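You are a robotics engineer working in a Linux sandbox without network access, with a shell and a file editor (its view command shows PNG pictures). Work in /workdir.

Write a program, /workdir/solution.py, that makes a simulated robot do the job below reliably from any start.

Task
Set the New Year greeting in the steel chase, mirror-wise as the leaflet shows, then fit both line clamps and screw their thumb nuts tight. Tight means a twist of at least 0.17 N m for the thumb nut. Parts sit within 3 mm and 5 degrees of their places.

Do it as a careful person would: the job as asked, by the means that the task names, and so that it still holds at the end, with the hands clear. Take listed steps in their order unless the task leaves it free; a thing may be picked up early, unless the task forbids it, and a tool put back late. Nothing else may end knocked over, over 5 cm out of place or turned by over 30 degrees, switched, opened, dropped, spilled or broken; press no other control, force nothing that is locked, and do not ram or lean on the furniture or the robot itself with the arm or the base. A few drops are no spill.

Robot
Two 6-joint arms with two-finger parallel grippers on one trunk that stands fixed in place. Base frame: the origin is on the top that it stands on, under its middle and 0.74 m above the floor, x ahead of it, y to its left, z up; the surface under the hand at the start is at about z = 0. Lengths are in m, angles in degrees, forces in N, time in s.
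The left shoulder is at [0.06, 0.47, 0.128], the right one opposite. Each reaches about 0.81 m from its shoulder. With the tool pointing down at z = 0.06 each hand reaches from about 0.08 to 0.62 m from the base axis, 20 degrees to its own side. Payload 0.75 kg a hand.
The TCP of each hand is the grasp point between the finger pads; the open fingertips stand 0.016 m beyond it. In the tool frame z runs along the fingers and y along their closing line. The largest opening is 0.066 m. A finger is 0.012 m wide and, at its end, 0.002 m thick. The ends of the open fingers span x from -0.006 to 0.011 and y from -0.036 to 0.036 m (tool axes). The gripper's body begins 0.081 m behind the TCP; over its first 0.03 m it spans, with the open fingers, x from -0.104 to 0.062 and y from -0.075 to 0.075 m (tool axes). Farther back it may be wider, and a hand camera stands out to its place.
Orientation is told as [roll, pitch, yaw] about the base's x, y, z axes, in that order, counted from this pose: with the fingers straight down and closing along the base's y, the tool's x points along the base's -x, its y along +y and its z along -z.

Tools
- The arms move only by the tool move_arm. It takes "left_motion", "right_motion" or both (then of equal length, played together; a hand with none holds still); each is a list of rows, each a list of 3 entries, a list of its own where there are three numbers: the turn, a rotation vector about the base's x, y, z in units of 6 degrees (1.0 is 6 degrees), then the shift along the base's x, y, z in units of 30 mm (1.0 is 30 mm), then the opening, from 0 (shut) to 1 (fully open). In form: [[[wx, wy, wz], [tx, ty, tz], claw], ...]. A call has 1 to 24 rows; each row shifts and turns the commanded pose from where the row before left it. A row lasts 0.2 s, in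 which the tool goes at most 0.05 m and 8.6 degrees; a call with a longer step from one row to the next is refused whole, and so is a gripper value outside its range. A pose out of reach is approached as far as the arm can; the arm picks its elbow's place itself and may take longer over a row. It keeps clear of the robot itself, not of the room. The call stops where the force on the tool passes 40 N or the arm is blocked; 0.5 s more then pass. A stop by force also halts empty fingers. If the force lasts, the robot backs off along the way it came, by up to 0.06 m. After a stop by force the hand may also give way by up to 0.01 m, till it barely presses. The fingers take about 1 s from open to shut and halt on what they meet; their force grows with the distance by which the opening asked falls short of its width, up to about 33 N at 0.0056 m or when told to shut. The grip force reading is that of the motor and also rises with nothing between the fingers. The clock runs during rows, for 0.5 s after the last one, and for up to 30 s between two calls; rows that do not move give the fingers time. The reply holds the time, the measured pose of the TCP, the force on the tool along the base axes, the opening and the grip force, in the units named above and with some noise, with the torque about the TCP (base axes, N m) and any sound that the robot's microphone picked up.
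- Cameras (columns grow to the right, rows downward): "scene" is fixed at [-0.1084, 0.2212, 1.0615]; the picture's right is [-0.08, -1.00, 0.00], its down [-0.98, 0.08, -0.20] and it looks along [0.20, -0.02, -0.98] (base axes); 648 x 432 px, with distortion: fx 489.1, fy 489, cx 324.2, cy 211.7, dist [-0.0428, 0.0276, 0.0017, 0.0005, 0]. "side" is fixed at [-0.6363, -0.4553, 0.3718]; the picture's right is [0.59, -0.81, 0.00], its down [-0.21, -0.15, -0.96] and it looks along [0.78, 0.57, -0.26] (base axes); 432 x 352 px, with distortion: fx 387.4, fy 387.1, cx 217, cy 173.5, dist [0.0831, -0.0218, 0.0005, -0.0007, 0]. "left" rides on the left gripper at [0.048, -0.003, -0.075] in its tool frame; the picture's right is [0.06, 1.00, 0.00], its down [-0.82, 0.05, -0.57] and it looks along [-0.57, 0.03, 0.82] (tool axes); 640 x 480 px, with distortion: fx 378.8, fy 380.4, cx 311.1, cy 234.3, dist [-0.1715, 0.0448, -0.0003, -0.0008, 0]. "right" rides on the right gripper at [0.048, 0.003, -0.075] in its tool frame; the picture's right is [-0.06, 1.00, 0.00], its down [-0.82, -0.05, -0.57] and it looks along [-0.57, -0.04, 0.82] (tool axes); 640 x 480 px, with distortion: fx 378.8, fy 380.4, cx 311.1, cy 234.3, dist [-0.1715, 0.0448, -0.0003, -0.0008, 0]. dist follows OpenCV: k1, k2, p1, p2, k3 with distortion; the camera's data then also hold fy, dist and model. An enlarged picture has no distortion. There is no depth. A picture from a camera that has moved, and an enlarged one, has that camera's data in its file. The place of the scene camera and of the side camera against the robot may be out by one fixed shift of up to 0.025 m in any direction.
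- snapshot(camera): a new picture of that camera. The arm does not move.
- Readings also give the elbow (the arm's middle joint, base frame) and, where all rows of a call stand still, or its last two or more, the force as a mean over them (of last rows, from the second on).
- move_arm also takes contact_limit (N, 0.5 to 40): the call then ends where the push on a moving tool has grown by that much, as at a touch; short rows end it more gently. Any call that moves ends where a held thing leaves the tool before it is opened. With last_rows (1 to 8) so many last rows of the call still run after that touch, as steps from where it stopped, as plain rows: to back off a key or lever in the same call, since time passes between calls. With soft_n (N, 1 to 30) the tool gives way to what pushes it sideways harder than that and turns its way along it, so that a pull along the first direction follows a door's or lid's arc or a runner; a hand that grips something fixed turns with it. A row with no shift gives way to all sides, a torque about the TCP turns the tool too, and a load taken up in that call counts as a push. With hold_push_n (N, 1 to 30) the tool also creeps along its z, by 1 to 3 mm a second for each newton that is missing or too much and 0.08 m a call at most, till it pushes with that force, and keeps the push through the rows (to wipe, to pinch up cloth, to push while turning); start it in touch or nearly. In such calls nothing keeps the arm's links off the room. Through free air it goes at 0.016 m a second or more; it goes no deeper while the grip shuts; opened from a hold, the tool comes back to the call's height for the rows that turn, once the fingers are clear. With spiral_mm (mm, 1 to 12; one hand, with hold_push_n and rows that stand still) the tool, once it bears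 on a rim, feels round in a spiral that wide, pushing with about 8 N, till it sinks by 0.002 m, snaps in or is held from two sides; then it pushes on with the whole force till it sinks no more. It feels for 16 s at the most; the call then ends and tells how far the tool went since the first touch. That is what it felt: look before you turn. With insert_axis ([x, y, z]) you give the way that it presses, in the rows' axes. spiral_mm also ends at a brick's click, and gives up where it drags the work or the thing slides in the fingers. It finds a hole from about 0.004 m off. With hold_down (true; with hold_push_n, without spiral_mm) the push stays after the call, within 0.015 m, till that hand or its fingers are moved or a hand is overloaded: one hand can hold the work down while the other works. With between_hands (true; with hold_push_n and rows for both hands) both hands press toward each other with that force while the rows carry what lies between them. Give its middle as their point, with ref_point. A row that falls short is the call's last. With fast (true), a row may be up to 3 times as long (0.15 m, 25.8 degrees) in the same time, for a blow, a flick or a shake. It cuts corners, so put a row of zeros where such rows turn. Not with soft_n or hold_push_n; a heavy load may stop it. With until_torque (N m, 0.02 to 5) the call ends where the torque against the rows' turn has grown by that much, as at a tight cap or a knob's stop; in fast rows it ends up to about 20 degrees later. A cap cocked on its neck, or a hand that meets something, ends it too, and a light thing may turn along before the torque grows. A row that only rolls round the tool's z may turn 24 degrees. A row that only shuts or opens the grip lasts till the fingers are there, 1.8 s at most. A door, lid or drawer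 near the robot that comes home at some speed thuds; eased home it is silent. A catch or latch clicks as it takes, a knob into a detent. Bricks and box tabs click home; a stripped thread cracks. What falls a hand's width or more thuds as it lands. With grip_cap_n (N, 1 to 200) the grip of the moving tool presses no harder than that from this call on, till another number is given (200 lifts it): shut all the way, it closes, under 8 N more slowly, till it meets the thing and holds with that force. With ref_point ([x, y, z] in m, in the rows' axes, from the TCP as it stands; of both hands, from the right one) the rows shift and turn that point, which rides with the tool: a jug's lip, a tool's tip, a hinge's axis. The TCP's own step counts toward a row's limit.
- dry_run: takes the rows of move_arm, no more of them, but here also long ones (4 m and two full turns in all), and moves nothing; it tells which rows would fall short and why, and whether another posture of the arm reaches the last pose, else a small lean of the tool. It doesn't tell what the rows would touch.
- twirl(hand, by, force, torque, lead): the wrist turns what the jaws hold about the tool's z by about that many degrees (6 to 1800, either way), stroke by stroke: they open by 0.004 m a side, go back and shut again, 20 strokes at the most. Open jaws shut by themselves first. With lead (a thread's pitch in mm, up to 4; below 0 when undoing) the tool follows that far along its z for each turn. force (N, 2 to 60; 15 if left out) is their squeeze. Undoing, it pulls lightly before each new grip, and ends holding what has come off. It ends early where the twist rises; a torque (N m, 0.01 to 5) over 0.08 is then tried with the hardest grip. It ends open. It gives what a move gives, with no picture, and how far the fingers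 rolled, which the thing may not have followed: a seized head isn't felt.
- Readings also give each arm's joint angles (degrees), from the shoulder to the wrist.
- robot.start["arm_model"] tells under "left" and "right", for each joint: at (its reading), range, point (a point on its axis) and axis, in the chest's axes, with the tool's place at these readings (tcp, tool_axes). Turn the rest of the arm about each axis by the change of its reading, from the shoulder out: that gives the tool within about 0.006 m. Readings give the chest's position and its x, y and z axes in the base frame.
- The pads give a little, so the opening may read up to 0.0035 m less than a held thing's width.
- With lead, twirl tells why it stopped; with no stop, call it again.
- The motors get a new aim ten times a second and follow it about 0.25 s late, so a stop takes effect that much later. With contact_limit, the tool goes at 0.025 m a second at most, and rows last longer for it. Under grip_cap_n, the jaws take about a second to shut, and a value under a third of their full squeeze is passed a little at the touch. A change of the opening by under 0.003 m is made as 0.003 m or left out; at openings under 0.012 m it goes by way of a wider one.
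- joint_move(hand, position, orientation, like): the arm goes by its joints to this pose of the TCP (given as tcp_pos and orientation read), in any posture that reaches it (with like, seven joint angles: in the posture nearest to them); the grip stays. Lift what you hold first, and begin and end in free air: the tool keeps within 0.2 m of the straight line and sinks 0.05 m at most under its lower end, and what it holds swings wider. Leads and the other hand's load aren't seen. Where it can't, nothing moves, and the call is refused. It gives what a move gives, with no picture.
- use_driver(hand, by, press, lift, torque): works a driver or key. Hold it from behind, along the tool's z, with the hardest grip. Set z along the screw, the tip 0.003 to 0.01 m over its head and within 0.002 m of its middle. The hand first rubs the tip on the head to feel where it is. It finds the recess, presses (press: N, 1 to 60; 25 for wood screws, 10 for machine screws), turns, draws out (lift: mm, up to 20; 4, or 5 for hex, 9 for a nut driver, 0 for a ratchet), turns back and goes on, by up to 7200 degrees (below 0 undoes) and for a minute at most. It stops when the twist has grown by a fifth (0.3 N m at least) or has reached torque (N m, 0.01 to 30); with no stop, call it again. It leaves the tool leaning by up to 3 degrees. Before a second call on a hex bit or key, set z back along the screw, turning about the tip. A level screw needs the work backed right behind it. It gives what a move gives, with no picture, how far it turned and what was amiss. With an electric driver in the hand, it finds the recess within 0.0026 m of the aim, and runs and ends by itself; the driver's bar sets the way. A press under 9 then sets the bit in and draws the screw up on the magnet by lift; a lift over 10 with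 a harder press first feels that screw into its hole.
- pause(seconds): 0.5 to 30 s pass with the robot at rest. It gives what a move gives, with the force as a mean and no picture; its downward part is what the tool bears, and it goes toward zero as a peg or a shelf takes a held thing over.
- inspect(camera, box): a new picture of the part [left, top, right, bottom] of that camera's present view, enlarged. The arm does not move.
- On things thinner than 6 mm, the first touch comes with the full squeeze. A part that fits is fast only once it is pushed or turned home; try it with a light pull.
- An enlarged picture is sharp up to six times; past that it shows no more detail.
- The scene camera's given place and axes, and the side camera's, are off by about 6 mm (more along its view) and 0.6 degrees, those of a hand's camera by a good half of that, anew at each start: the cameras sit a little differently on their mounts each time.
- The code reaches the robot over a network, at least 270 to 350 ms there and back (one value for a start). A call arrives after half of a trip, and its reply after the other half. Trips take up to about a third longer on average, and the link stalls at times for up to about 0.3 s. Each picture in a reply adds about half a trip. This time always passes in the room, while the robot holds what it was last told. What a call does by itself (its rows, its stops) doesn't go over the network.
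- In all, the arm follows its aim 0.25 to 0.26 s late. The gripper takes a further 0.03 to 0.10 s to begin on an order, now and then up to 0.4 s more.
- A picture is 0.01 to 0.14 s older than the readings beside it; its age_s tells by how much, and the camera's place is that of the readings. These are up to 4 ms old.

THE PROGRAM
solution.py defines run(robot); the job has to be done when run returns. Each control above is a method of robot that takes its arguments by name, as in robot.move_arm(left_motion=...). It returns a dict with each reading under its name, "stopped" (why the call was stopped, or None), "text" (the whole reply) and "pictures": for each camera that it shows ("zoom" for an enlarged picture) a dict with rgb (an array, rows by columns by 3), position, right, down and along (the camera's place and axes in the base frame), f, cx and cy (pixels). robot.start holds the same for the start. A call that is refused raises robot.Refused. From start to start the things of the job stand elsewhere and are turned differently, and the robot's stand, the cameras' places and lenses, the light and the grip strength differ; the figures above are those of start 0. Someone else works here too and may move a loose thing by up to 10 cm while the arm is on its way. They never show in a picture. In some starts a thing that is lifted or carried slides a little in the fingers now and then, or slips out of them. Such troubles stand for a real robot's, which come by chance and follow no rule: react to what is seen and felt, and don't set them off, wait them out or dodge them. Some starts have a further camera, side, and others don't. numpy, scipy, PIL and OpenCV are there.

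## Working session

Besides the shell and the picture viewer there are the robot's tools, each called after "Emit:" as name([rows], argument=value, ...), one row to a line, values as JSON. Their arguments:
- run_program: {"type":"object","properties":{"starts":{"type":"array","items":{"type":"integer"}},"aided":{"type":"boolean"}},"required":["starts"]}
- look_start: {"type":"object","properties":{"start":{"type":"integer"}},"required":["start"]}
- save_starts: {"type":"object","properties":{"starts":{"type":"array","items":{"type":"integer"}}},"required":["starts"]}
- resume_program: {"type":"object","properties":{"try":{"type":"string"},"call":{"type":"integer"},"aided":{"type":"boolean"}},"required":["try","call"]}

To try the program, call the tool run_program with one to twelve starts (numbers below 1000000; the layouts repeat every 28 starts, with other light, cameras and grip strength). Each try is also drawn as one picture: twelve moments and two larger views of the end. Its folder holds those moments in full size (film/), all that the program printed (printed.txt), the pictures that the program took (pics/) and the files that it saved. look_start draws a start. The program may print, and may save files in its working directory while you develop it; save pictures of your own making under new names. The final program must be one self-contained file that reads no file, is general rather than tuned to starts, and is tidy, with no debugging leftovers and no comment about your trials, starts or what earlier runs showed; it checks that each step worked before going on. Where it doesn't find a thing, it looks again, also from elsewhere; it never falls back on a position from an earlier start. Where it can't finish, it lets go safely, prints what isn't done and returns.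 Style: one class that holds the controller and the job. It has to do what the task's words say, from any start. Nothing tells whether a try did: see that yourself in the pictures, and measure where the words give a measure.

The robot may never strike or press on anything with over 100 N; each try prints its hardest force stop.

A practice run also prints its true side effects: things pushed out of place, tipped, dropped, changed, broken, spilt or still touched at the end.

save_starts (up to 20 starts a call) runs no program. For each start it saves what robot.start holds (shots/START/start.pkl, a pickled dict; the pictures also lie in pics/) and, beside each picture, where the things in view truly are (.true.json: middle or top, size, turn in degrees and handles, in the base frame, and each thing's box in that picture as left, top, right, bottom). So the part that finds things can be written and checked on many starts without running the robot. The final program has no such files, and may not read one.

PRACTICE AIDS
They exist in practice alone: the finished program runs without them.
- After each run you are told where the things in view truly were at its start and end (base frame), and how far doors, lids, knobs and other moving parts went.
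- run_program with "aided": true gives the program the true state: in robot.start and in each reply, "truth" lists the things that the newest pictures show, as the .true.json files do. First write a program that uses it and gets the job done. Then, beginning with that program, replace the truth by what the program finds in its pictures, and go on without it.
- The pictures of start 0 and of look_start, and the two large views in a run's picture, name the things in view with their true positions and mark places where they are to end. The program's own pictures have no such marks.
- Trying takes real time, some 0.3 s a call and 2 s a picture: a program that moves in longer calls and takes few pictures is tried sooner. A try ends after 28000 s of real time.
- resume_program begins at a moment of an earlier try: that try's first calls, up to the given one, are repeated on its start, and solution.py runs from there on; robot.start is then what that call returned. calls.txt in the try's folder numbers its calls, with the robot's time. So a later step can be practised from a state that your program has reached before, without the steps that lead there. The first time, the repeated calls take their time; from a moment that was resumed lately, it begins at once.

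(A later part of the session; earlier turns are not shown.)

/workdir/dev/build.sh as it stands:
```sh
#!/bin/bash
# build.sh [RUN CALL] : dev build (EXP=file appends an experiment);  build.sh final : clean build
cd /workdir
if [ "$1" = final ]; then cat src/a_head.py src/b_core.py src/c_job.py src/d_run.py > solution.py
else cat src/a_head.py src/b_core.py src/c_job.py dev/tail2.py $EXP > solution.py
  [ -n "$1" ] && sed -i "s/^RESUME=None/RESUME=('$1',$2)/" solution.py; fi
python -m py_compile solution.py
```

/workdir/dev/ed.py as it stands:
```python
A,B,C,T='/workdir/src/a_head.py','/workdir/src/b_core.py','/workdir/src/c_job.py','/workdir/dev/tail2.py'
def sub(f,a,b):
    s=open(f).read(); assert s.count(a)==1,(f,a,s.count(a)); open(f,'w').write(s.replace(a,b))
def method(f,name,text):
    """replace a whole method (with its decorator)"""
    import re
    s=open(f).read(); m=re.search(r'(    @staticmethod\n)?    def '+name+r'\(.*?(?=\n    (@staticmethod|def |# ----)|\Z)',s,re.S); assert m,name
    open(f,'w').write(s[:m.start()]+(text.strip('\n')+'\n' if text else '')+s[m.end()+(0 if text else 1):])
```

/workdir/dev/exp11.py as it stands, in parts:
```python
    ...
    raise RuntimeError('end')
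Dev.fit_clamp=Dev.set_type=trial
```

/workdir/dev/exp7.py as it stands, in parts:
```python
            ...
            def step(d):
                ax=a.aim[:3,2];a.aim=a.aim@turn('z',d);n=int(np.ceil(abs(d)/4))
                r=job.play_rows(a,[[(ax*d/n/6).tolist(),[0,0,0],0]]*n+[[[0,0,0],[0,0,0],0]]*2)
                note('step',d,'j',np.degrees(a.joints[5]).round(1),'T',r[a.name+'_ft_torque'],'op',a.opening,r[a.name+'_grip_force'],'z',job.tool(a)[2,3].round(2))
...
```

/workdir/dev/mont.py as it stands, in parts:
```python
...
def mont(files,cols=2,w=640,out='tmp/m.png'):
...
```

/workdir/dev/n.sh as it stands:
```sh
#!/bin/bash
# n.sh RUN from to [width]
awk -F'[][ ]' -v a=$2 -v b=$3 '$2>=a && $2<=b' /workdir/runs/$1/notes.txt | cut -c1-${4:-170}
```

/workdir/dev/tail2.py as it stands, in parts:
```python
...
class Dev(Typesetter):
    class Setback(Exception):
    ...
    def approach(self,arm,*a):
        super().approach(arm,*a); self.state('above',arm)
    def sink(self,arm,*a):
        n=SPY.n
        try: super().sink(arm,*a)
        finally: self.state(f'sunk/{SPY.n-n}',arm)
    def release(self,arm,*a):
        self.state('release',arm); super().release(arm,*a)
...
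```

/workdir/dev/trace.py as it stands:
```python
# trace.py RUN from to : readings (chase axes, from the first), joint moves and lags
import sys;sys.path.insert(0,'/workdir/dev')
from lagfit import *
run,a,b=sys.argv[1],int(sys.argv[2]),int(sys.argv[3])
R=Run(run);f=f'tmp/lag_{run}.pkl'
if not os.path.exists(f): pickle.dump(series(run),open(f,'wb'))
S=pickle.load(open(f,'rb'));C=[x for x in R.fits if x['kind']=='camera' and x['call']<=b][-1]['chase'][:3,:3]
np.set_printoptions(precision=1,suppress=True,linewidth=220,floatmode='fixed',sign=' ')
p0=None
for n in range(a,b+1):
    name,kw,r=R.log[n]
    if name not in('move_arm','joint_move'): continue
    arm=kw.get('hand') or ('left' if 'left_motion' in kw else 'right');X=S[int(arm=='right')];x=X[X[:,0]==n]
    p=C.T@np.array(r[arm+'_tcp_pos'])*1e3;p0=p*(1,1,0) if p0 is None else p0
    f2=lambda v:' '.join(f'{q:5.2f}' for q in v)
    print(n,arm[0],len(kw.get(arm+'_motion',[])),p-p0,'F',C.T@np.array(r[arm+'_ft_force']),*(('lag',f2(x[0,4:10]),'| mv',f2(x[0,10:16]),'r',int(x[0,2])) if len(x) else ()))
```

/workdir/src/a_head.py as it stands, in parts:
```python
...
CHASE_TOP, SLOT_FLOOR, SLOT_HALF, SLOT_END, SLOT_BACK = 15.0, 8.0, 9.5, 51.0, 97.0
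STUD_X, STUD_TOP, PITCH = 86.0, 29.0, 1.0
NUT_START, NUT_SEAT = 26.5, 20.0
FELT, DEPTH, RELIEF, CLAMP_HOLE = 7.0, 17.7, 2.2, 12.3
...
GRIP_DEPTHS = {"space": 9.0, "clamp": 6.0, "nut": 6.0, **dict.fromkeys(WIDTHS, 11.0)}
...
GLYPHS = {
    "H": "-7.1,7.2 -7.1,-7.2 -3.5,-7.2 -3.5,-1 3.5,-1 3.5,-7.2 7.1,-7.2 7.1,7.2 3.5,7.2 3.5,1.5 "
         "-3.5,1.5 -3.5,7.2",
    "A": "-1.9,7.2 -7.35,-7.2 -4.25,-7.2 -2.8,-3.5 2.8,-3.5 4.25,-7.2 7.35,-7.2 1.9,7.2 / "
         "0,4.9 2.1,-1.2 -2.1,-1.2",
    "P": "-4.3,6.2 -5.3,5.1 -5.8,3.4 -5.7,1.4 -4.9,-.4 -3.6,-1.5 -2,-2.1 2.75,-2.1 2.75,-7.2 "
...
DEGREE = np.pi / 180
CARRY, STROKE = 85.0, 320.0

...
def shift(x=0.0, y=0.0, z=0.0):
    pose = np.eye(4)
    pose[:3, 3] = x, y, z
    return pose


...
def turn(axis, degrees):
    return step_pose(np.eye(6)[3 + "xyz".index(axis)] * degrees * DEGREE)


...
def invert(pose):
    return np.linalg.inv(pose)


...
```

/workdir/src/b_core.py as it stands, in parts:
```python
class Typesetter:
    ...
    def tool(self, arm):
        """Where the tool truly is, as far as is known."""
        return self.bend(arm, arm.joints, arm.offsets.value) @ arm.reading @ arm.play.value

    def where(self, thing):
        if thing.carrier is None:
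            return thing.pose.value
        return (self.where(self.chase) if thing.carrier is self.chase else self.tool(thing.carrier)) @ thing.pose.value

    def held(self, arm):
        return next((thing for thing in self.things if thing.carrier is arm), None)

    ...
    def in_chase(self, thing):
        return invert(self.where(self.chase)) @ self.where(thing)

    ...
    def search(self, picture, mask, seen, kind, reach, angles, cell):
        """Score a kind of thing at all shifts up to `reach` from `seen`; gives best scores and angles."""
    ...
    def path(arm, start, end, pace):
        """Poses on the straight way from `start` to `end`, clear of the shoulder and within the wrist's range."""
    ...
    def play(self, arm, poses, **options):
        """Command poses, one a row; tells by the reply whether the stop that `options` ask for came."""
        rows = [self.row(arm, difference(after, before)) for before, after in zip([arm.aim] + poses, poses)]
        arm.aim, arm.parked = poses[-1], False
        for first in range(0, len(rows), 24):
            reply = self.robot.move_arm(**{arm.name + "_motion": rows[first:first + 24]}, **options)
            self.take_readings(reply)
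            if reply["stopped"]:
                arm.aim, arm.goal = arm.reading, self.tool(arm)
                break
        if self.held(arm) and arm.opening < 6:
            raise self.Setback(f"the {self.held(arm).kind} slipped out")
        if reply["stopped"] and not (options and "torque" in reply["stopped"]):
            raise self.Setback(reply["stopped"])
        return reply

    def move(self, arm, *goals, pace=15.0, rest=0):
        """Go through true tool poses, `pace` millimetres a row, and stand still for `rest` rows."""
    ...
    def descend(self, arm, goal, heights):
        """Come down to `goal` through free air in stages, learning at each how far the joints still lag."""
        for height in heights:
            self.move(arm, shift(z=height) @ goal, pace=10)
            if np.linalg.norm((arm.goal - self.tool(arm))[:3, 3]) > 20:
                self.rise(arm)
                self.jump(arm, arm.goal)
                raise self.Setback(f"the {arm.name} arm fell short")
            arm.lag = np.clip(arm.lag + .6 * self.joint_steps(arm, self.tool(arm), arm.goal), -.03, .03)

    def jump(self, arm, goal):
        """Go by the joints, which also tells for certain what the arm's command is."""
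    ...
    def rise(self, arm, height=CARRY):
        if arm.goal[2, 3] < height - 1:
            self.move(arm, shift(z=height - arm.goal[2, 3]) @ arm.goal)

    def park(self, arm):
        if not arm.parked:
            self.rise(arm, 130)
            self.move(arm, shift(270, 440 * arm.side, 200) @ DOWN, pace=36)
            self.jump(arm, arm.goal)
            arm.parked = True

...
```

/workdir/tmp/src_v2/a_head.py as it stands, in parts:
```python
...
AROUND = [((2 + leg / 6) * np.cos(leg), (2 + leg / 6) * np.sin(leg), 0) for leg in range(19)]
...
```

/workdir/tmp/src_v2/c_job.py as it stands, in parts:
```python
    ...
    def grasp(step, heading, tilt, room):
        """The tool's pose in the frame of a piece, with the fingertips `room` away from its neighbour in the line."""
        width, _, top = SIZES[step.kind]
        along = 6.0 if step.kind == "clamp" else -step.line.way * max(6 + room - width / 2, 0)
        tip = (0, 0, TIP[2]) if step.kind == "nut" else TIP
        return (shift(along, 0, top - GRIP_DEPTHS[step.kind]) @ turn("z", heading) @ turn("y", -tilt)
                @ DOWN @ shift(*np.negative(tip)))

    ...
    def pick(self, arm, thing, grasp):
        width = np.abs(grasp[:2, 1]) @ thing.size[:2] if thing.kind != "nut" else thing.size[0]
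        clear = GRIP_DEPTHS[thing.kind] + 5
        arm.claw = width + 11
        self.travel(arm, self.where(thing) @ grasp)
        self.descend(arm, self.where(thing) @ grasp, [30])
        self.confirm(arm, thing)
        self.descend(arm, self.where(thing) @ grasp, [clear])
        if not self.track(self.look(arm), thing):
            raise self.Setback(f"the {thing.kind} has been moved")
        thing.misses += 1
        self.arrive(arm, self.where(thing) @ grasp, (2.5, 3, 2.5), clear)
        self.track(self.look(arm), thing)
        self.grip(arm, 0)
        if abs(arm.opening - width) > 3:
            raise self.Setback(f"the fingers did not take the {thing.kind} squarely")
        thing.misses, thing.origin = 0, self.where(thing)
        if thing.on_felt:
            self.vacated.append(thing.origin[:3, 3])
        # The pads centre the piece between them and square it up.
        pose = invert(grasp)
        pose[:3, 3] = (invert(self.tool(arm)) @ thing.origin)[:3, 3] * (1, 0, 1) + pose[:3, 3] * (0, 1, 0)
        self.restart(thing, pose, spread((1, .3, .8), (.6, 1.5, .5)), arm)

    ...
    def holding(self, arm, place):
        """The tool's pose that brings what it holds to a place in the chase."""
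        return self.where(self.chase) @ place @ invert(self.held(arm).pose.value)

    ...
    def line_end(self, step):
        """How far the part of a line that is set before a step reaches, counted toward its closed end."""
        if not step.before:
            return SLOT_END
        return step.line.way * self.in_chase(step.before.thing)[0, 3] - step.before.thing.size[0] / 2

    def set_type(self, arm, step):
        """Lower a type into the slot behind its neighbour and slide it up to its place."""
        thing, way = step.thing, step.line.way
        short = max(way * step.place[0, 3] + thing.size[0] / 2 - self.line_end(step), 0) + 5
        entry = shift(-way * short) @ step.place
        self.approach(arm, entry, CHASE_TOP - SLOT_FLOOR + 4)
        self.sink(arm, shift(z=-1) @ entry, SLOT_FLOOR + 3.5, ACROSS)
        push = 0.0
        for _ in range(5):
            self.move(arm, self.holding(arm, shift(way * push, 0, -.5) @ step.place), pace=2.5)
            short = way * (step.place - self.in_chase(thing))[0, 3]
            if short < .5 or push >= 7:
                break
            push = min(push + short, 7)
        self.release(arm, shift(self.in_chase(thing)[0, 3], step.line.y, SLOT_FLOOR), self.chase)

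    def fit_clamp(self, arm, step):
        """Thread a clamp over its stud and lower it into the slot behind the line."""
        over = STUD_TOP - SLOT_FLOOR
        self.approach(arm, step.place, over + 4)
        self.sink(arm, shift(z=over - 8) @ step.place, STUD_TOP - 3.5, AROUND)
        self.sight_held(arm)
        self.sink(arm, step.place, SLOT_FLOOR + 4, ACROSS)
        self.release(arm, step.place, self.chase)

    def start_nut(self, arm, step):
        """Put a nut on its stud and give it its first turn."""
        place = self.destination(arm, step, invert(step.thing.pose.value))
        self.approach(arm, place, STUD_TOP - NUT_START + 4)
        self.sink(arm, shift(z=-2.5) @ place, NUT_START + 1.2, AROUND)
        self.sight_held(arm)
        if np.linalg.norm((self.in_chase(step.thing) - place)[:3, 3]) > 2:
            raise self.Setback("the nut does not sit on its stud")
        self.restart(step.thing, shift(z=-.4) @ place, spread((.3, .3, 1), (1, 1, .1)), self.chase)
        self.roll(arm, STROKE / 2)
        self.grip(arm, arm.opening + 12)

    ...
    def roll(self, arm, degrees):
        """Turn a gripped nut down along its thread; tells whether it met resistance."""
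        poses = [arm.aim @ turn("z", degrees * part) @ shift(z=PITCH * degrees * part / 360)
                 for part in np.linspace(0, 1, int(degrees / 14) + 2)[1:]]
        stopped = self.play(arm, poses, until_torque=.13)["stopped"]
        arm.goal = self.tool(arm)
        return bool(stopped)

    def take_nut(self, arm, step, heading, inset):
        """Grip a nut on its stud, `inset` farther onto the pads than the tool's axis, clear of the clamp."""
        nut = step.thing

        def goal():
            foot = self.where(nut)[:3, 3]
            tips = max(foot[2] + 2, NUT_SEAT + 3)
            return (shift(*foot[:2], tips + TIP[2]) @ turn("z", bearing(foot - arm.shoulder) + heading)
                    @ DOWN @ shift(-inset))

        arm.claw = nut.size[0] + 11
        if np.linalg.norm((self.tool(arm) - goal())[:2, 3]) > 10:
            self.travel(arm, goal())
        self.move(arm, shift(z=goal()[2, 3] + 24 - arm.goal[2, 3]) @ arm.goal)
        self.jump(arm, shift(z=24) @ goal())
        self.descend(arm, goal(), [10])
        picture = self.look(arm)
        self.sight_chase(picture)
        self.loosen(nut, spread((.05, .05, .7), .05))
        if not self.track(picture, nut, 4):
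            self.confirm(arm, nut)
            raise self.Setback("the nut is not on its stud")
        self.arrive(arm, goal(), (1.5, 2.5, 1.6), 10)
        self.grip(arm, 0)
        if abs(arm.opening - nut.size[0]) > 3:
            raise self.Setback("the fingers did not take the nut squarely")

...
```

```bash
cd /workdir; cat > /tmp/e1.py <<'E'
exec(open('dev/ed.py').read())
sub(A,'CARRY, STROKE = 85.0, 320.0','CARRY, STROKE = 75.0, 320.0')
sub(B,'''        if reply["stopped"] and not (options and "torque" in reply["stopped"]):''','''        if reply["stopped"] and not (options and re.search("torque|sank", reply["stopped"])):''')
method(C,'arrive','''
    def arrive(self, arm, goal, slack):
        """Bring the open hand down to within `slack` of `goal`, going up again if it lands on something."""
        for _ in range(4):
            self.descend(arm, goal, [0])
            error = (invert(goal) @ self.tool(arm))[:3, 3]
            if (np.abs(error) < slack).all():
                return
            if error[2] < -3.5:
                self.move(arm, shift(z=8 - error[2]) @ goal)
        raise self.Setback("the fingers do not get into place")
''')
sub(C,'self.arrive(arm, self.where(thing) @ grasp, (2.5, 3, 2.5), clear)','self.arrive(arm, self.where(thing) @ grasp, (2, 2.5, 2 if thing.kind in GLYPHS else 1.3))')
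sub(C,'self.arrive(arm, goal(), (1.5, 2.5, 1.6), 10)','self.arrive(arm, goal(), (1.5, 2, 1.6))')
sub(C,'''        return (shift(along, 0, top - GRIP_DEPTHS[step.kind]) @''','''        corner = 5 * np.sin(abs(tilt) * DEGREE) * (step.kind == "clamp")
        return (shift(along, 0, top - GRIP_DEPTHS[step.kind] + corner) @''')
method(C,'sink','''
    def thread(self, arm, place, edge, depth):
        """Lower the held piece toward `place` till its foot is `depth` below an edge, feeling for the way in."""
        thing = self.held(arm)
        self.move(arm, self.holding(arm, shift(z=edge - 5.5 - place[2, 3]) @ place), pace=3)
        if self.in_chase(thing)[2, 3] > edge - depth:
            felt = self.play(arm, [arm.aim] * 2, hold_push_n=4, spiral_mm=3, insert_axis=[0, 0, -1])
            if not felt["stopped"]:
                self.resume(arm)
            if self.in_chase(thing)[2, 3] > edge - depth:
                raise self.Setback(f"the {thing.kind} does not go in")
''')
sub(C,'''                self.resume(arm)
''','''                arm.goal = self.tool(arm)
                self.start_afresh(arm)
''')
sub(B,'''                self.rise(arm)
                self.jump(arm, arm.goal)
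                raise''','''                self.start_afresh(arm)
                raise''')
sub(B,'''    def park(self, arm):''','''    def start_afresh(self, arm):
        """Go up into free air and there set the command, which has become uncertain."""
        self.rise(arm)
        self.jump(arm, arm.goal)

    def park(self, arm):''')
method(C,'set_type','''
    def set_type(self, arm, step):
        """Lower a type into the slot behind its neighbour and slide it up to its place."""
        thing, way = step.thing, step.line.way
        short = max(way * step.place[0, 3] + thing.size[0] / 2 - self.line_end(step), 0) + 5
        entry = shift(-way * short) @ step.place
        self.approach(arm, entry, CHASE_TOP - SLOT_FLOOR + 4)
        self.thread(arm, entry, CHASE_TOP, 2.5)
        push = 0.0
        for _ in range(5):
            self.move(arm, self.holding(arm, shift(way * push) @ step.place), pace=2.5)
            short = way * (step.place - self.in_chase(thing))[0, 3]
            if short < .5 or push >= 7:
                break
            push = min(push + short, 7)
        self.release(arm, shift(self.in_chase(thing)[0, 3], step.line.y, SLOT_FLOOR), self.chase)
''')
method(C,'fit_clamp','''
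    def fit_clamp(self, arm, step):
        """Thread a clamp over its stud and lower it, outer end first, so that the slot squares it up."""
        thing, slanted = step.thing, step.place @ shift(CLAMP_HOLE) @ turn("y", 3) @ shift(-CLAMP_HOLE)
        self.approach(arm, slanted, STUD_TOP - SLOT_FLOOR + 4)
        self.thread(arm, slanted, STUD_TOP, 3)
        for _ in range(3):
            self.descend(arm, self.holding(arm, slanted), [CHASE_TOP - SLOT_FLOOR + 4])
            self.move(arm, self.holding(arm, shift(z=1) @ slanted), pace=2)
            if self.in_chase(thing)[2, 3] < CHASE_TOP - 2.5:
                break
        self.move(arm, self.holding(arm, shift(z=1) @ step.place), pace=1)
        self.release(arm, step.place, self.chase)
''')
sub(C,'self.sink(arm, shift(z=-2.5) @ place, NUT_START + 1.2, AROUND)','self.thread(arm, place, STUD_TOP, 1.8)')
sub(T,'''    def sink(self,arm,*a):
        n=SPY.n
        try: super().sink(arm,*a)''','''    def thread(self,arm,*a):
        n=SPY.n
        try: super().thread(arm,*a)''')
E
python /tmp/e1.py; dev/build.sh; grep -n "slipped" runs/01[89]*/notes.txt | cut -c1-120; python - <<'E'
import sys;sys.path.insert(0,'/workdir/dev')
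from lib import *
ims=[cv2.imread(glob.glob(f'shots/{s}/pics/*scene.png')[0]) for s in range(28)]
mont(ims,7,260)
E
```

```text
runs/019_start0/notes.txt:169:[276 386s] SETBACK the 7 slipped out
runs/019_start4/notes.txt:62:[128 170s] SETBACK the A slipped out
runs/019_start4/notes.txt:244:[394 522s] SETBACK the 0 slipped out
```

View /workdir/tmp/m.png

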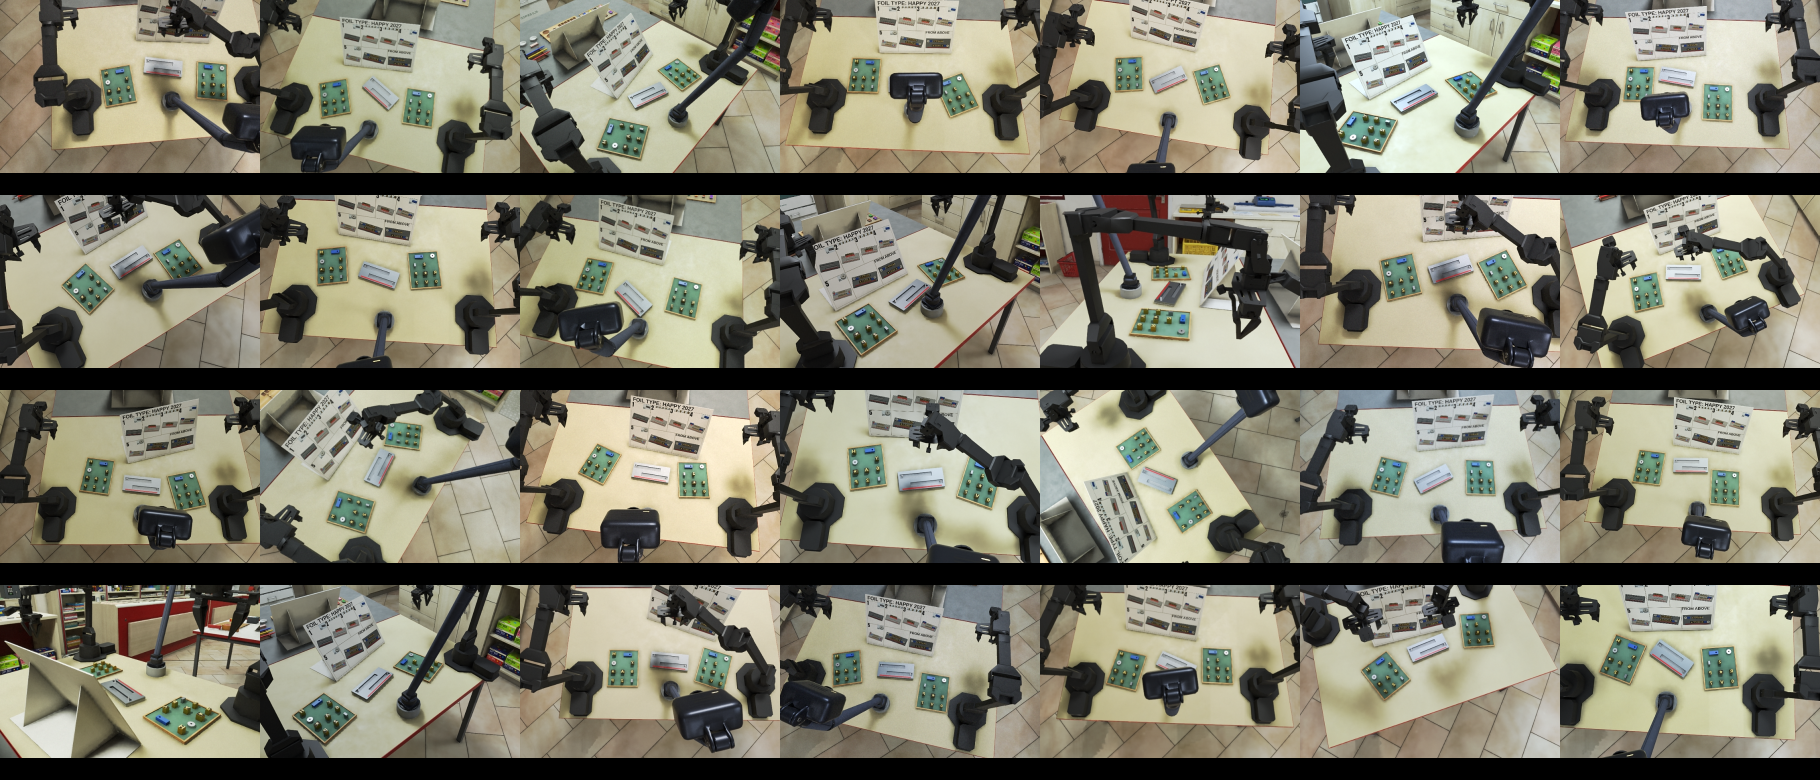

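Emit:
run_program(starts=[38,31,37,53,48,54], aided=true)

```text
start 38: the program ran to its end; ended at 943 s after 573 calls; force stops 0; side effects: none; picture: runs/024_start38/film.png
truly, at the start (base frame, m): steel type chase middle [0.129, 0.009, 0.015], turned -80.0 degrees; blank spacer middle [0.2, -0.188, 0.017], turned -103.0 degrees; letter h type middle [0.185, 0.326, 0.019], turned -90.0 degrees; letter a type middle [0.085, 0.274, 0.019], turned -90.0 degrees; letter p type middle [0.151, -0.177, 0.019], turned -103.0 degrees; letter p type middle [0.035, 0.326, 0.019], turned -90.0 degrees; letter y type middle [0.135, 0.222, 0.019], turned -90.0 degrees; blank spacer middle [0.035, 0.222, 0.017], turned -90.0 degrees; line clamp middle [0.185, 0.251, 0.013], turned -90.0 degrees; star type middle [0.139, -0.227, 0.019], turned -103.0 degrees; figure two type middle [0.188, -0.239, 0.019], turned -103.0 degrees; figure nought type middle [0.078, -0.267, 0.019], turned -103.0 degrees; figure two type middle [0.035, 0.274, 0.019], turned -90.0 degrees; figure seven type middle [0.102, -0.165, 0.019], turned -103.0 degrees; star type middle [0.085, 0.326, 0.019], turned -90.0 degrees; line clamp middle [0.242, -0.227, 0.013], turned -103.0 degrees
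truly, at the end (base frame, m): steel type chase middle [0.129, 0.009, 0.015], turned -80.0 degrees; blank spacer middle [0.174, -0.07, 0.026], turned -89.0 degrees; letter h type middle [0.185, 0.326, 0.019], turned -90.0 degrees; letter a type middle [0.085, 0.274, 0.019], turned -90.0 degrees; letter p type middle [0.151, -0.177, 0.019], turned -103.0 degrees; letter p type middle [0.035, 0.326, 0.019], turned -90.0 degrees; letter y type middle [0.135, 0.222, 0.019], turned -90.0 degrees; blank spacer middle [0.082, 0.139, 0.005], turned -80.0 degrees; line clamp middle [0.185, 0.251, 0.013], turned -90.0 degrees; star type middle [0.139, -0.227, 0.019], turned -103.0 degrees; figure two type middle [0.188, -0.239, 0.019], turned -103.0 degrees; figure nought type middle [0.078, -0.267, 0.019], turned -103.0 degrees; figure two type middle [0.035, 0.274, 0.019], turned -90.0 degrees; figure seven type middle [0.102, -0.165, 0.019], turned -103.0 degrees; star type middle [0.085, 0.326, 0.019], turned -90.0 degrees; line clamp middle [0.242, -0.227, 0.013], turned -103.0 degrees
^^^^^^^^^^^
  File "solution.py", line 1318, in persist
    return action(*arguments)
  File "solution.py", line 1446, in carry_out
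    if len(SETBACKS)>LIMIT: raise RuntimeError('too many setbacks')
                            ^^^^^^^^^^^^^^^^^^^^^^^^^^^^^^^^^^^^^^^
RuntimeError: too many setbacks

worst [346.4 170.   90. ]
cpu 285 setbacks ['90:the space slipped out', '108:the space slipped out', '119:the space is not where it was', '260:a part of the table is out of sight', '337:the space is not where it was', '347:a part of the table is out of sight', '347:a part of the table is out of sight', '379:a part of the table is out of sight', '379:a part of the table is out of sight', '379:a part of the table is out of sight', '379:a part of the table is out of sight', '517:a part of the table is out of sight']

start 31: the program ran to its end; ended at 556 s after 420 calls; force stops 0; side effects: none; picture: runs/024_start31/film.png
truly, at the start (base frame, m): steel type chase middle [0.147, 0.036, 0.015], turned -85.0 degrees; blank spacer middle [0.101, -0.17, 0.017], turned -67.0 degrees; letter h type middle [0.268, 0.331, 0.019], turned -90.0 degrees; letter a type middle [0.168, 0.278, 0.019], turned -90.0 degrees; letter p type middle [0.054, -0.189, 0.019], turned -67.0 degrees; letter p type middle [0.118, 0.33, 0.019], turned -90.0 degrees; letter y type middle [0.219, 0.226, 0.019], turned -90.0 degrees; blank spacer middle [0.119, 0.226, 0.017], turned -90.0 degrees; line clamp middle [0.269, 0.256, 0.013], turned -90.0 degrees; star type middle [0.075, -0.237, 0.019], turned -67.0 degrees; figure two type middle [0.121, -0.218, 0.019], turned -67.0 degrees; figure nought type middle [0.049, -0.304, 0.019], turned -67.0 degrees; figure two type middle [0.118, 0.278, 0.019], turned -90.0 degrees; figure seven type middle [0.008, -0.208, 0.019], turned -67.0 degrees;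 star type middle [0.168, 0.33, 0.019], turned -90.0 degrees; line clamp middle [0.157, -0.176, 0.013], turned -67.0 degrees
truly, at the end (base frame, m): steel type chase middle [0.147, 0.036, 0.015], turned -85.0 degrees; blank spacer middle [0.164, 0.083, 0.018], turned -85.0 degrees; letter h type middle [0.171, 0.006, 0.02], turned -85.0 degrees; letter a type middle [0.17, 0.023, 0.02], turned -85.0 degrees; letter p type middle [0.168, 0.039, 0.02], turned -85.0 degrees; letter p type middle [0.167, 0.054, 0.02], turned -85.0 degrees; letter y type middle [0.165, 0.069, 0.02], turned -85.0 degrees; blank spacer middle [0.172, -0.008, 0.018], turned -85.0 degrees; line clamp middle [0.162, 0.111, 0.021], turned 94.0 degrees; star type middle [0.129, -0.003, 0.02], turned -85.0 degrees; figure two type middle [0.128, 0.015, 0.02], turned -85.0 degrees; figure nought type middle [0.127, 0.029, 0.02], turned -85.0 degrees; figure two type middle [0.126, 0.043, 0.02], turned -85.0 degrees; figure seven type middle [0.125, 0.056, 0.02], turned -85.0 degrees; star type middle [0.123, 0.074, 0.02], turned -85.0 degrees; line clamp middle [0.157, -0.176, 0.013], turned -67.0 degrees
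Stopped, because no grip takes the clamp straight to its place. Not done: clamp of line 1, clamp of line 2, nut of line 1, nut of line 2
worst [138.9  18.    7. ]
cpu 47 setbacks ['415:the clamp does not sit in its place', '416:no grip takes the clamp straight to its place', '416:no grip takes the clamp straight to its place', '416:no grip takes the clamp straight to its place', '416:no grip takes the clamp straight to its place', '416:no grip takes the clamp straight to its place', '416:no grip takes the clamp straight to its place', '416:no grip takes the clamp straight to its place', '416:no grip takes the clamp straight to its place', '416:no grip takes the clamp straight to its place', '416:no grip takes the clamp straight to its place']

start 37: the program ran to its end; ended at 1067 s after 655 calls; force stops 0; side effects: none; picture: runs/024_start37/film.png
truly, at the start (base frame, m): steel type chase middle [0.159, 0.067, 0.015], turned -124.0 degrees; blank spacer middle [0.247, -0.156, 0.017], turned -95.0 degrees; letter h type middle [0.327, 0.37, 0.019], turned -90.0 degrees; letter a type middle [0.227, 0.319, 0.019], turned -90.0 degrees; letter p type middle [0.197, -0.151, 0.019], turned -95.0 degrees; letter p type middle [0.177, 0.371, 0.019], turned -90.0 degrees; letter y type middle [0.276, 0.267, 0.019], turned -90.0 degrees; blank spacer middle [0.176, 0.267, 0.017], turned -90.0 degrees; line clamp middle [0.326, 0.296, 0.013], turned -90.0 degrees; star type middle [0.193, -0.203, 0.019], turned -95.0 degrees; figure two type middle [0.243, -0.208, 0.019], turned -95.0 degrees; figure nought type middle [0.138, -0.251, 0.019], turned -95.0 degrees; figure two type middle [0.177, 0.319, 0.019], turned -90.0 degrees; figure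 seven type middle [0.148, -0.147, 0.019], turned -95.0 degrees; star type middle [0.227, 0.371, 0.019], turned -90.0 degrees; line clamp middle [0.295, -0.188, 0.013], turned -95.0 degrees
truly, at the end (base frame, m): steel type chase middle [0.159, 0.067, 0.015], turned -124.0 degrees; blank spacer middle [0.247, -0.156, 0.017], turned -95.0 degrees; letter h type middle [0.158, 0.028, 0.02], turned -124.0 degrees; letter a type middle [0.168, 0.043, 0.02], turned -124.0 degrees; letter p type middle [0.177, 0.056, 0.02], turned -124.0 degrees; letter p type middle [0.185, 0.069, 0.02], turned -124.0 degrees; letter y type middle [0.206, 0.155, 0.024], turned -8.0 degrees; blank spacer middle [0.151, 0.017, 0.018], turned -124.0 degrees; line clamp middle [0.326, 0.296, 0.013], turned -90.0 degrees; star type middle [0.193, -0.203, 0.019], turned -95.0 degrees; figure two type middle [0.243, -0.208, 0.019], turned -95.0 degrees; figure nought type middle [0.138, -0.251, 0.019], turned -95.0 degrees; figure two type middle [0.177, 0.319, 0.019], turned -90.0 degrees; figure seven type middle [0.148, -0.147, 0.019], turned -95.0 degrees; star type middle [0.227, 0.371, 0.019], turned -90.0 degrees; line clamp middle [0.295, -0.188, 0.013], turned -95.0 degrees
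Stopped, because not to be found: Y. Not done: Y of line 1, space of line 1, star of line 2, 7 of line 2, 2 of line 2, 0 of line 2, 2 of line 2, star of line 2, clamp of line 1, clamp of line 2, nut of line 1, nut of line 2
worst [324.7 146.   90. ]
cpu 279 setbacks ['204:the Y slipped out', '387:a part of the table is out of sight', '427:not to be found: Y', '651:not to be found: Y', '651:not to be found: Y']

start 53: the program ran to its end; ended at 582 s after 434 calls; force stops 0; side effects: none; picture: runs/024_start53/film.png
truly, at the start (base frame, m): steel type chase middle [0.16, -0.021, 0.015], turned -114.0 degrees; blank spacer middle [0.196, -0.196, 0.017], turned -91.0 degrees; letter h type middle [0.213, 0.285, 0.019], turned -102.0 degrees; letter a type middle [0.105, 0.255, 0.019], turned -102.0 degrees; letter p type middle [0.146, -0.195, 0.019], turned -91.0 degrees; letter p type middle [0.067, 0.316, 0.019], turned -102.0 degrees; letter y type middle [0.143, 0.193, 0.019], turned -102.0 degrees; blank spacer middle [0.045, 0.214, 0.017], turned -102.0 degrees; line clamp middle [0.198, 0.211, 0.013], turned -102.0 degrees; star type middle [0.145, -0.247, 0.019], turned -91.0 degrees; figure two type middle [0.195, -0.248, 0.019], turned -91.0 degrees; figure nought type middle [0.094, -0.298, 0.019], turned -91.0 degrees; figure two type middle [0.056, 0.265, 0.019], turned -102.0 degrees; figure seven type middle [0.096, -0.194, 0.019], turned -91.0 degrees; star type middle [0.115, 0.305, 0.019], turned -102.0 degrees; line clamp middle [0.245, -0.224, 0.013], turned -91.0 degrees
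truly, at the end (base frame, m): steel type chase middle [0.16, -0.021, 0.015], turned -114.0 degrees; blank spacer middle [0.161, -0.072, 0.018], turned -114.0 degrees; letter h type middle [0.166, -0.06, 0.02], turned -114.0 degrees; letter a type middle [0.173, -0.044, 0.02], turned -114.0 degrees; letter p type middle [0.179, -0.029, 0.02], turned -114.0 degrees; letter p type middle [0.185, -0.016, 0.02], turned -114.0 degrees; letter y type middle [0.191, -0.002, 0.02], turned -113.0 degrees; blank spacer middle [0.197, 0.011, 0.018], turned -114.0 degrees; line clamp middle [0.267, 0.122, 0.006], turned 12.0 degrees; star type middle [0.156, 0.023, 0.02], turned -114.0 degrees; figure two type middle [0.144, -0.005, 0.02], turned -114.0 degrees; figure nought type middle [0.138, -0.018, 0.02], turned -114.0 degrees; figure two type middle [0.133, -0.03, 0.02], turned -114.0 degrees; figure seven type middle [0.149, 0.007, 0.02], turned -114.0 degrees; star type middle [0.125, -0.048, 0.02], turned -114.0 degrees; line clamp middle [0.208, 0.037, 0.014], turned 66.0 degrees
Stopped, because no grip takes the clamp straight to its place. Not done: clamp of line 1, clamp of line 2, nut of line 1, nut of line 2
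worst [151.9 180.    0. ]
cpu 53 setbacks ['392:the clamp slipped out', '429:the clamp does not sit in its place', '430:no grip takes the clamp straight to its place', '430:no grip takes the clamp straight to its place', '430:no grip takes the clamp straight to its place', '430:no grip takes the clamp straight to its place', '430:no grip takes the clamp straight to its place', '430:no grip takes the clamp straight to its place', '430:no grip takes the clamp straight to its place', '430:no grip takes the clamp straight to its place', '430:no grip takes the clamp straight to its place']

start 48: the program ran to its end; ended at 533 s after 409 calls; force stops 0; side effects: none; picture: runs/024_start48/film.png
truly, at the start (base frame, m): steel type chase middle [0.27, 0.053, 0.015], turned -88.0 degrees; blank spacer middle [0.172, -0.105, 0.017], turned -91.0 degrees; letter h type middle [0.324, 0.351, 0.019], turned -94.0 degrees; letter a type middle [0.22, 0.306, 0.019], turned -94.0 degrees; letter p type middle [0.122, -0.104, 0.019], turned -91.0 degrees; letter p type middle [0.174, 0.361, 0.019], turned -94.0 degrees; letter y type middle [0.267, 0.25, 0.019], turned -94.0 degrees; blank spacer middle [0.167, 0.257, 0.017], turned -94.0 degrees; line clamp middle [0.319, 0.276, 0.013], turned -94.0 degrees; star type middle [0.121, -0.156, 0.019], turned -91.0 degrees; figure two type middle [0.171, -0.157, 0.019], turned -91.0 degrees; figure nought type middle [0.07, -0.207, 0.019], turned -91.0 degrees; figure two type middle [0.171, 0.309, 0.019], turned -94.0 degrees; figure seven type middle [0.072, -0.103, 0.019], turned -91.0 degrees; star type middle [0.224, 0.358, 0.019], turned -94.0 degrees; line clamp middle [0.222, -0.134, 0.013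], turned -91.0 degrees
truly, at the end (base frame, m): steel type chase middle [0.27, 0.053, 0.015], turned -88.0 degrees; blank spacer middle [0.29, 0.098, 0.018], turned -88.0 degrees; letter h type middle [0.293, 0.022, 0.02], turned -88.0 degrees; letter a type middle [0.292, 0.039, 0.02], turned -88.0 degrees; letter p type middle [0.291, 0.069, 0.02], turned -88.0 degrees; letter p type middle [0.291, 0.055, 0.02], turned -88.0 degrees; letter y type middle [0.29, 0.085, 0.02], turned -88.0 degrees; blank spacer middle [0.293, 0.008, 0.018], turned -88.0 degrees; line clamp middle [0.288, 0.127, 0.021], turned 93.0 degrees; star type middle [0.251, 0.014, 0.02], turned -88.0 degrees; figure two type middle [0.25, 0.033, 0.02], turned -88.0 degrees; figure nought type middle [0.249, 0.047, 0.02], turned -88.0 degrees; figure two type middle [0.248, 0.061, 0.02], turned -88.0 degrees; figure seven type middle [0.248, 0.074, 0.02], turned -88.0 degrees; star type middle [0.247, 0.092, 0.02], turned -88.0 degrees; line clamp middle [0.222, -0.134, 0.013], turned -91.0 degrees
Stopped, because no grip takes the clamp straight to its place. Not done: clamp of line 1, clamp of line 2, nut of line 1, nut of line 2
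worst [116.4   3.    7. ]
cpu 50 setbacks ['404:the clamp does not sit in its place', '405:no grip takes the clamp straight to its place', '405:no grip takes the clamp straight to its place', '405:no grip takes the clamp straight to its place', '405:no grip takes the clamp straight to its place', '405:no grip takes the clamp straight to its place', '405:no grip takes the clamp straight to its place', '405:no grip takes the clamp straight to its place', '405:no grip takes the clamp straight to its place', '405:no grip takes the clamp straight to its place', '405:no grip takes the clamp straight to its place']

start 54: the program ran to its end; ended at 976 s after 630 calls; force stops 0; side effects: none; picture: runs/024_start54/film.png
truly, at the start (base frame, m): steel type chase middle [0.367, 0.065, 0.015], turned 95.0 degrees; blank spacer middle [0.312, 0.313, 0.017], turned 75.0 degrees; letter h type middle [0.389, -0.266, 0.019], turned 112.0 degrees; letter a type middle [0.463, -0.181, 0.019], turned 112.0 degrees; letter p type middle [0.36, 0.3, 0.019], turned 75.0 degrees; letter p type middle [0.528, -0.21, 0.019], turned 112.0 degrees; letter y type middle [0.397, -0.151, 0.019], turned 112.0 degrees; blank spacer middle [0.49, -0.114, 0.017], turned 112.0 degrees; line clamp middle [0.361, -0.196, 0.013], turned 112.0 degrees; star type middle [0.374, 0.35, 0.019], turned 75.0 degrees; figure two type middle [0.325, 0.363, 0.019], turned 75.0 degrees; figure nought type middle [0.435, 0.388, 0.019], turned 75.0 degrees; figure two type middle [0.509, -0.162, 0.019], turned 112.0 degrees; figure seven type middle [0.409, 0.287, 0.019], turned 75.0 degrees; star type middle [0.482, -0.229, 0.019], turned 112.0 degrees; line clamp middle [0.271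, 0.352, 0.013], turned 75.0 degrees
truly, at the end (base frame, m): steel type chase middle [0.367, 0.065, 0.015], turned 95.0 degrees; blank spacer middle [0.342, 0.109, 0.018], turned 95.0 degrees; letter h type middle [0.343, 0.096, 0.02], turned 95.0 degrees; letter a type middle [0.345, 0.079, 0.02], turned 95.0 degrees; letter p type middle [0.347, 0.063, 0.02], turned 95.0 degrees; letter p type middle [0.347, 0.048, 0.02], turned 95.0 degrees; letter y type middle [0.349, 0.033, 0.02], turned 95.0 degrees; blank spacer middle [0.35, 0.02, 0.018], turned 95.0 degrees; line clamp middle [0.353, -0.01, 0.014], turned -85.0 degrees; star type middle [0.392, 0.028, 0.02], turned 95.0 degrees; figure two type middle [0.389, 0.059, 0.02], turned 96.0 degrees; figure nought type middle [0.388, 0.073, 0.02], turned 95.0 degrees; figure two type middle [0.386, 0.087, 0.02], turned 95.0 degrees; figure seven type middle [0.39, 0.046, 0.02], turned 96.0 degrees; star type middle [0.385, 0.105, 0.02], turned 95.0 degrees; line clamp middle [0.381, 0.141, 0.014], turned 95.0 degrees
The greeting is set, both clamps are fitted and both nuts are tight.
worst [1.4 1.  0. ]
cpu 55 setbacks []
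```

```bash
cd /workdir; dev/n.sh 024_start31 386 416 | sed 's/  */ /g' | head -32; echo; dev/n.sh 024_start48 378 405 | sed 's/  */ /g' | head -26; python dev/trace.py 024_start48 392 402 | cut -c1-140
```

```text
[389 510s] plan left clamp cost 1.0 head 180 tilt 0 [266.6 252.6]
[392 515s] spot [266.6 255.1] 16 clamp:0.98@269,255,7/-90
[392 515s] track clamp OK sh 1.00 vis 1.00 like 1.00 surp 1.0 [ 0.1 0. 0. 0. -0.3 0. ]
[394 518s] track clamp OK sh 1.00 vis 1.00 like 1.00 surp 1.2 [ 0.1 -0. 0.6 0. -0.3 0. ]
[395 519s] arrive [ 0.5 -0.6 -1. ] calls 1
[396 519s] track clamp OK sh 0.99 vis 1.00 like 1.00 surp 1.0 [ 0.2 0.1 0.5 -0. -0.1 0.1]
[397 521s] picked [-0.6 0. 0.5] op 17.4 N 32.9
[401 529s] track clamp held OK sh 0.75 vis 0.66 like 1.00 surp 1.1 [ 0.5 -0.1 1. -0. -0.6 0.4]
[401 529s] track chase OK sh 0.98 vis 0.38 like 1.00 surp 0.7 [ 0.7 0.1 0. -0. 0. 0. ]
[403 531s] track clamp held OK sh 0.79 vis 0.66 like 1.00 surp 0.6 [ 0.5 -0. 0.8 -0.1 -0.1 0. ]
[403 531s] track chase OK sh 0.92 vis 0.35 like 1.00 surp 0.6 [-0.3 -0.2 0.2 -0. 0. 0. ]
[404 532s] above [ -73.7 21.6 33. 4.7 0.1 -179.7] err [ 0. 0.6 -0.7] F [ 1.7 -0.1 5.1] op 17.4
[405 534s] sunk/1 [-73.5 21.5 23.2 -4.9 -0.2 179.7] err [ 0.1 0.5 -0.3] F [ 2.4 -0.5 3.5] op 17.4
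[412 545s] release [ -72.9 21.4 14.8 1.1 -0. -179.6] err [0.5 0.4 5.8] F [-15.7 -2.1 7.5] op 17.4
[415 548s] track chase OK sh 0.97 vis 0.41 like 1.00 surp 0.4 [ 0.1 -0. 0.1 -0. 0. 0. ]
[415 548s] track clamp OK sh 0.91 vis 0.85 like 0.99 surp 4.2 [ 0.2 -0.5 7.5 0. -0.2 -0.3]
[415 548s] SETBACK the clamp does not sit in its place
[415 548s] PLACED clamp [-3. -0.5 0.4 0.1 -0.1 -0.3] chase [147.1 36.9 -85.6]
[416 550s] STEP 13 clamp
[416 550s] SETBACK no grip takes the clamp straight to its place
[416 550s] STEP 13 clamp
[416 550s] SETBACK no grip takes the clamp straight to its place
[416 550s] STEP 13 clamp
[416 550s] SETBACK no grip takes the clamp straight to its place
[416 550s] STEP 13 clamp
[416 550s] SETBACK no grip takes the clamp straight to its place
[416 550s] STEP 13 clamp
[416 550s] SETBACK no grip takes the clamp straight to its place
[416 550s] STEP 13 clamp
[416 550s] SETBACK no grip takes the clamp straight to its place
[416 550s] STEP 13 clamp
[416 550s] SETBACK no grip takes the clamp straight to its place

[380 487s] spot [314.8 278.3] 16 clamp:0.94@317,277,7/-94
[380 487s] track clamp OK sh 1.00 vis 1.00 like 1.00 surp 0.8 [-0.1 -0. -0.5 -0. -0.2 -0. ]
[382 489s] track clamp OK sh 1.00 vis 1.00 like 1.00 surp 1.2 [-0.2 0.3 -0.3 -0.1 -0.2 0. ]
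[383 491s] arrive [-0.3 0.1 -0.8] calls 1
[384 491s] track clamp OK sh 1.00 vis 1.00 like 1.00 surp 0.7 [-0.1 0. -0.4 -0. -0.1 0. ]
[385 493s] picked [ 0.8 0. -0.2] op 17.4 N 21.6
[389 501s] track clamp held OK sh 0.79 vis 0.66 like 1.00 surp 0.6 [ 0. -0. 0.5 -0.1 -0.6 0.1]
[389 501s] track chase OK sh 0.95 vis 0.40 like 1.00 surp 0.9 [ 0.1 0.1 0.5 -0. 0.1 0. ]
[391 503s] track clamp held OK sh 0.81 vis 0.66 like 1.00 surp 0.3 [ 0.1 -0. 0.3 -0.1 -0.1 -0. ]
[391 503s] track chase OK sh 0.92 vis 0.37 like 1.00 surp 0.4 [-0.2 -0.2 0.1 -0. -0. 0. ]
[392 505s] above [ -73.2 21.7 33.1 4.5 0.3 -179.8] err [ 0.6 0.7 -0.5] F [-0.6 0. 3.2] op 17.4
[394 511s] STOP stopped in row 2 (left hand): it sank and bears again, or is held from two sides; the comm
[394 511s] TEXT ['the left tool went since the first touch: [-0.0011, 0.0008, -0.0171]']
[394 511s] sunk/2 [ -73.5 20.6 10.7 5.2 0.2 -179.8] err [0. 0. 0.] F [-1.7 -1.6 3.6] op 17.4
[401 522s] release [ -73.2 21.1 15.1 1.2 0.4 -179.9] err [0.2 0. 6.1] F [-12. -5.5 4.5] op 17.6
[404 524s] track chase OK sh 0.97 vis 0.43 like 1.00 surp 0.5 [-0.2 -0. 0.3 -0. 0. -0. ]
[404 524s] track clamp OK sh 0.90 vis 0.83 like 0.99 surp 3.9 [-0.3 0.3 6.7 -0.1 -0. 0.5]
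[404 524s] SETBACK the clamp does not sit in its place
[404 524s] PLACED clamp [-3.1 0.1 0.3 -0. -0. 0.5] chase [268.4 55.6 -88. ]
[405 526s] STEP 13 clamp
[405 526s] SETBACK no grip takes the clamp straight to its place
[405 526s] STEP 13 clamp
[405 526s] SETBACK no grip takes the clamp straight to its place
[405 526s] STEP 13 clamp
[405 526s] SETBACK no grip takes the clamp straight to its place
[405 526s] STEP 13 clamp
392 l 1 [  0.0   0.0  56.8] F [-0.6  0.0  3.2] lag -0.14 -0.41  0.49  0.54 -0.62 -0.67 | mv  0.03  0.74  0.03  0.04 -0.79  0.05 r 408
393 l 4 [  0.3   0.2  51.5] F [-1.0 -0.8 12.1] lag -0.16  0.11  0.70  0.40 -0.91 -0.50 | mv -0.12  0.33  0.70  0.40 -1.44 -0.54 r 409
394 l 2 [-0.6 -0.7 34.3] F [-1.7 -1.6  3.6]
395 l 1 [  0.1   0.3  46.4] F [-0.5 -1.0 -8.5]
396 l 5 [ 0.1 -0.4 37.8] F [ 0.1  0.5  4.3]
397 l 2 [  0.2   0.1  45.8] F [-0.7  1.4 -7.9]
398 l 5 [-0.2  0.1 39.0] F [  0.5   2.4  12.0]
399 l 2 [ 0.2 -0.5 43.7] F [-0.6  0.0 -6.6]
400 l 5 [ 0.2 -0.2 39.1] F [  0.0   1.0  13.2]
401 l 2 [ 0.7 -0.6 38.6] F [-12.0  -5.5   4.5]
402 l 1 [ 1.2 -1.3 36.5] F [-7.2 -4.3  1.3]
```

```bash
cd /workdir; dev/n.sh 024_start53 378 430 | grep -v "track chase" | sed 's/  */ /g' | head -44; grep -h "sunk/[2-9]" runs/024_*/notes.txt | sed 's/  */ /g'; grep -c "sunk/1" runs/024_*/notes.txt
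```

```text
[380 502s] track star OK sh 0.92 vis 1.00 like 0.97 surp 0.8 [ 0. 0.1 -0.3 0. 0. -0.8]
[380 502s] PLACED star [-0.8 0.1 -0. 0. 0. -0.8] chase [ 162.2 -24.4 -113.4]
[380 502s] STEP 13 clamp
[381 502s] plan left clamp cost 0.8 head -0 tilt 0 [196.1 201.5]
[385 508s] spot [198. 210.8] 16 clamp:0.96@200,209,7/-102
[385 508s] track clamp OK sh 0.98 vis 1.00 like 1.00 surp 0.3 [-0.2 -0. 0.1 0. 0.1 -0. ]
[387 510s] track clamp OK sh 0.98 vis 1.00 like 1.00 surp 1.1 [-0.1 -0.3 0.5 0. 0.1 0. ]
[388 512s] arrive [-1.1 -0.7 0.1] calls 1
[389 512s] track clamp OK sh 0.98 vis 1.00 like 1.00 surp 0.8 [ 0. 0.1 0.1 -0. 0.1 -0. ]
[390 513s] picked [ 1.1 0. -0.9] op 17.5 N 32.8
[392 519s] STOP stopped in row 15 (left hand): the held thing left the tool; the commanded pose is now the
[392 519s] SETBACK the clamp slipped out
[393 520s] STEP 13 clamp
[397 525s] spot [200. 100.] 90 star:0.64@158,20,8/-113 space:0.29@199,9,8/66
[401 530s] spot [132. 97.7] 90 star:0.53@158,21,8/-41 space:0.45@199,8,8/66 clamp:0.43@214,14,8/-114
[405 539s] plan right clamp cost 2.1 head -0 tilt -8 [ 246. -233.6]
[408 544s] spot [ 246.1 -226.2] 16 clamp:0.98@247,-226,7/-91
[408 544s] track clamp OK sh 0.98 vis 1.00 like 1.00 surp 0.5 [-0.5 0. 0.5 -0. 0.1 0.1]
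[410 546s] track clamp OK sh 0.98 vis 1.00 like 1.00 surp 0.8 [-0. -0.1 0.3 -0. 0.2 -0. ]
[411 548s] arrive [ 0.5 0.4 -0.9] calls 1
[412 548s] track clamp OK sh 1.00 vis 1.00 like 1.00 surp 0.8 [ 0.1 0.1 -0.1 -0.1 0.2 -0.1]
[413 550s] picked [-0.5 0. 0.5] op 17.5 N 33.2
[417 558s] track clamp held OK sh 0.94 vis 0.65 like 1.00 surp 0.8 [ 0.5 -0.1 -0.4 -0. 0.8 -0.2]
[419 559s] track clamp held OK sh 0.98 vis 0.65 like 1.00 surp 0.5 [ 0.3 -0. -0.4 -0. 0.2 -0.1]
[420 561s] above [ -73.3 20.8 32.3 4.8 -0.2 -179.7] err [ 0.4 -0.2 -1.4] F [-2.6 -0.9 0. ] op 17.5
[421 563s] sunk/1 [-72.9 21.4 24. -4.9 -0.1 179.7] err [0.8 0.4 0.5] F [-4.3 0. 2.6] op 17.5
[426 570s] release [-73.1 20.9 9. -0.2 0.4 179.9] err [0.6 0. 0. ] F [-14.1 -0.7 -2.1] op 17.5
[429 573s] track clamp OK sh 0.75 vis 1.00 like 0.90 surp 3.0 [ 4.1 -0.2 0.7 -0. -0.2 -0.3]
[429 573s] SETBACK the clamp does not sit in its place
[429 573s] PLACED clamp [ 4.2 -0.2 0.2 -0. -0.2 -0.3] chase [ 162. -24.2 -113.5]
[430 574s] STEP 13 clamp
[430 574s] SETBACK no grip takes the clamp straight to its place
[430 574s] STEP 13 clamp
[430 574s] SETBACK no grip takes the clamp straight to its place
[430 574s] STEP 13 clamp
[430 574s] SETBACK no grip takes the clamp straight to its place
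[430 574s] STEP 13 clamp
[430 574s] SETBACK no grip takes the clamp straight to its place
[430 574s] STEP 13 clamp
[430 574s] SETBACK no grip takes the clamp straight to its place
[430 574s] STEP 13 clamp
[430 574s] SETBACK no grip takes the clamp straight to its place
[430 574s] STEP 13 clamp
[430 574s] SETBACK no grip takes the clamp straight to its place
[394 511s] sunk/2 [ -73.5 20.6 10.7 5.2 0.2 -179.8] err [0. 0. 0.] F [-1.7 -1.6 3.6] op 17.4
runs/024_start31/notes.txt:14
runs/024_start37/notes.txt:5
runs/024_start38/notes.txt:0
runs/024_start48/notes.txt:13
runs/024_start53/notes.txt:14
runs/024_start54/notes.txt:17
```

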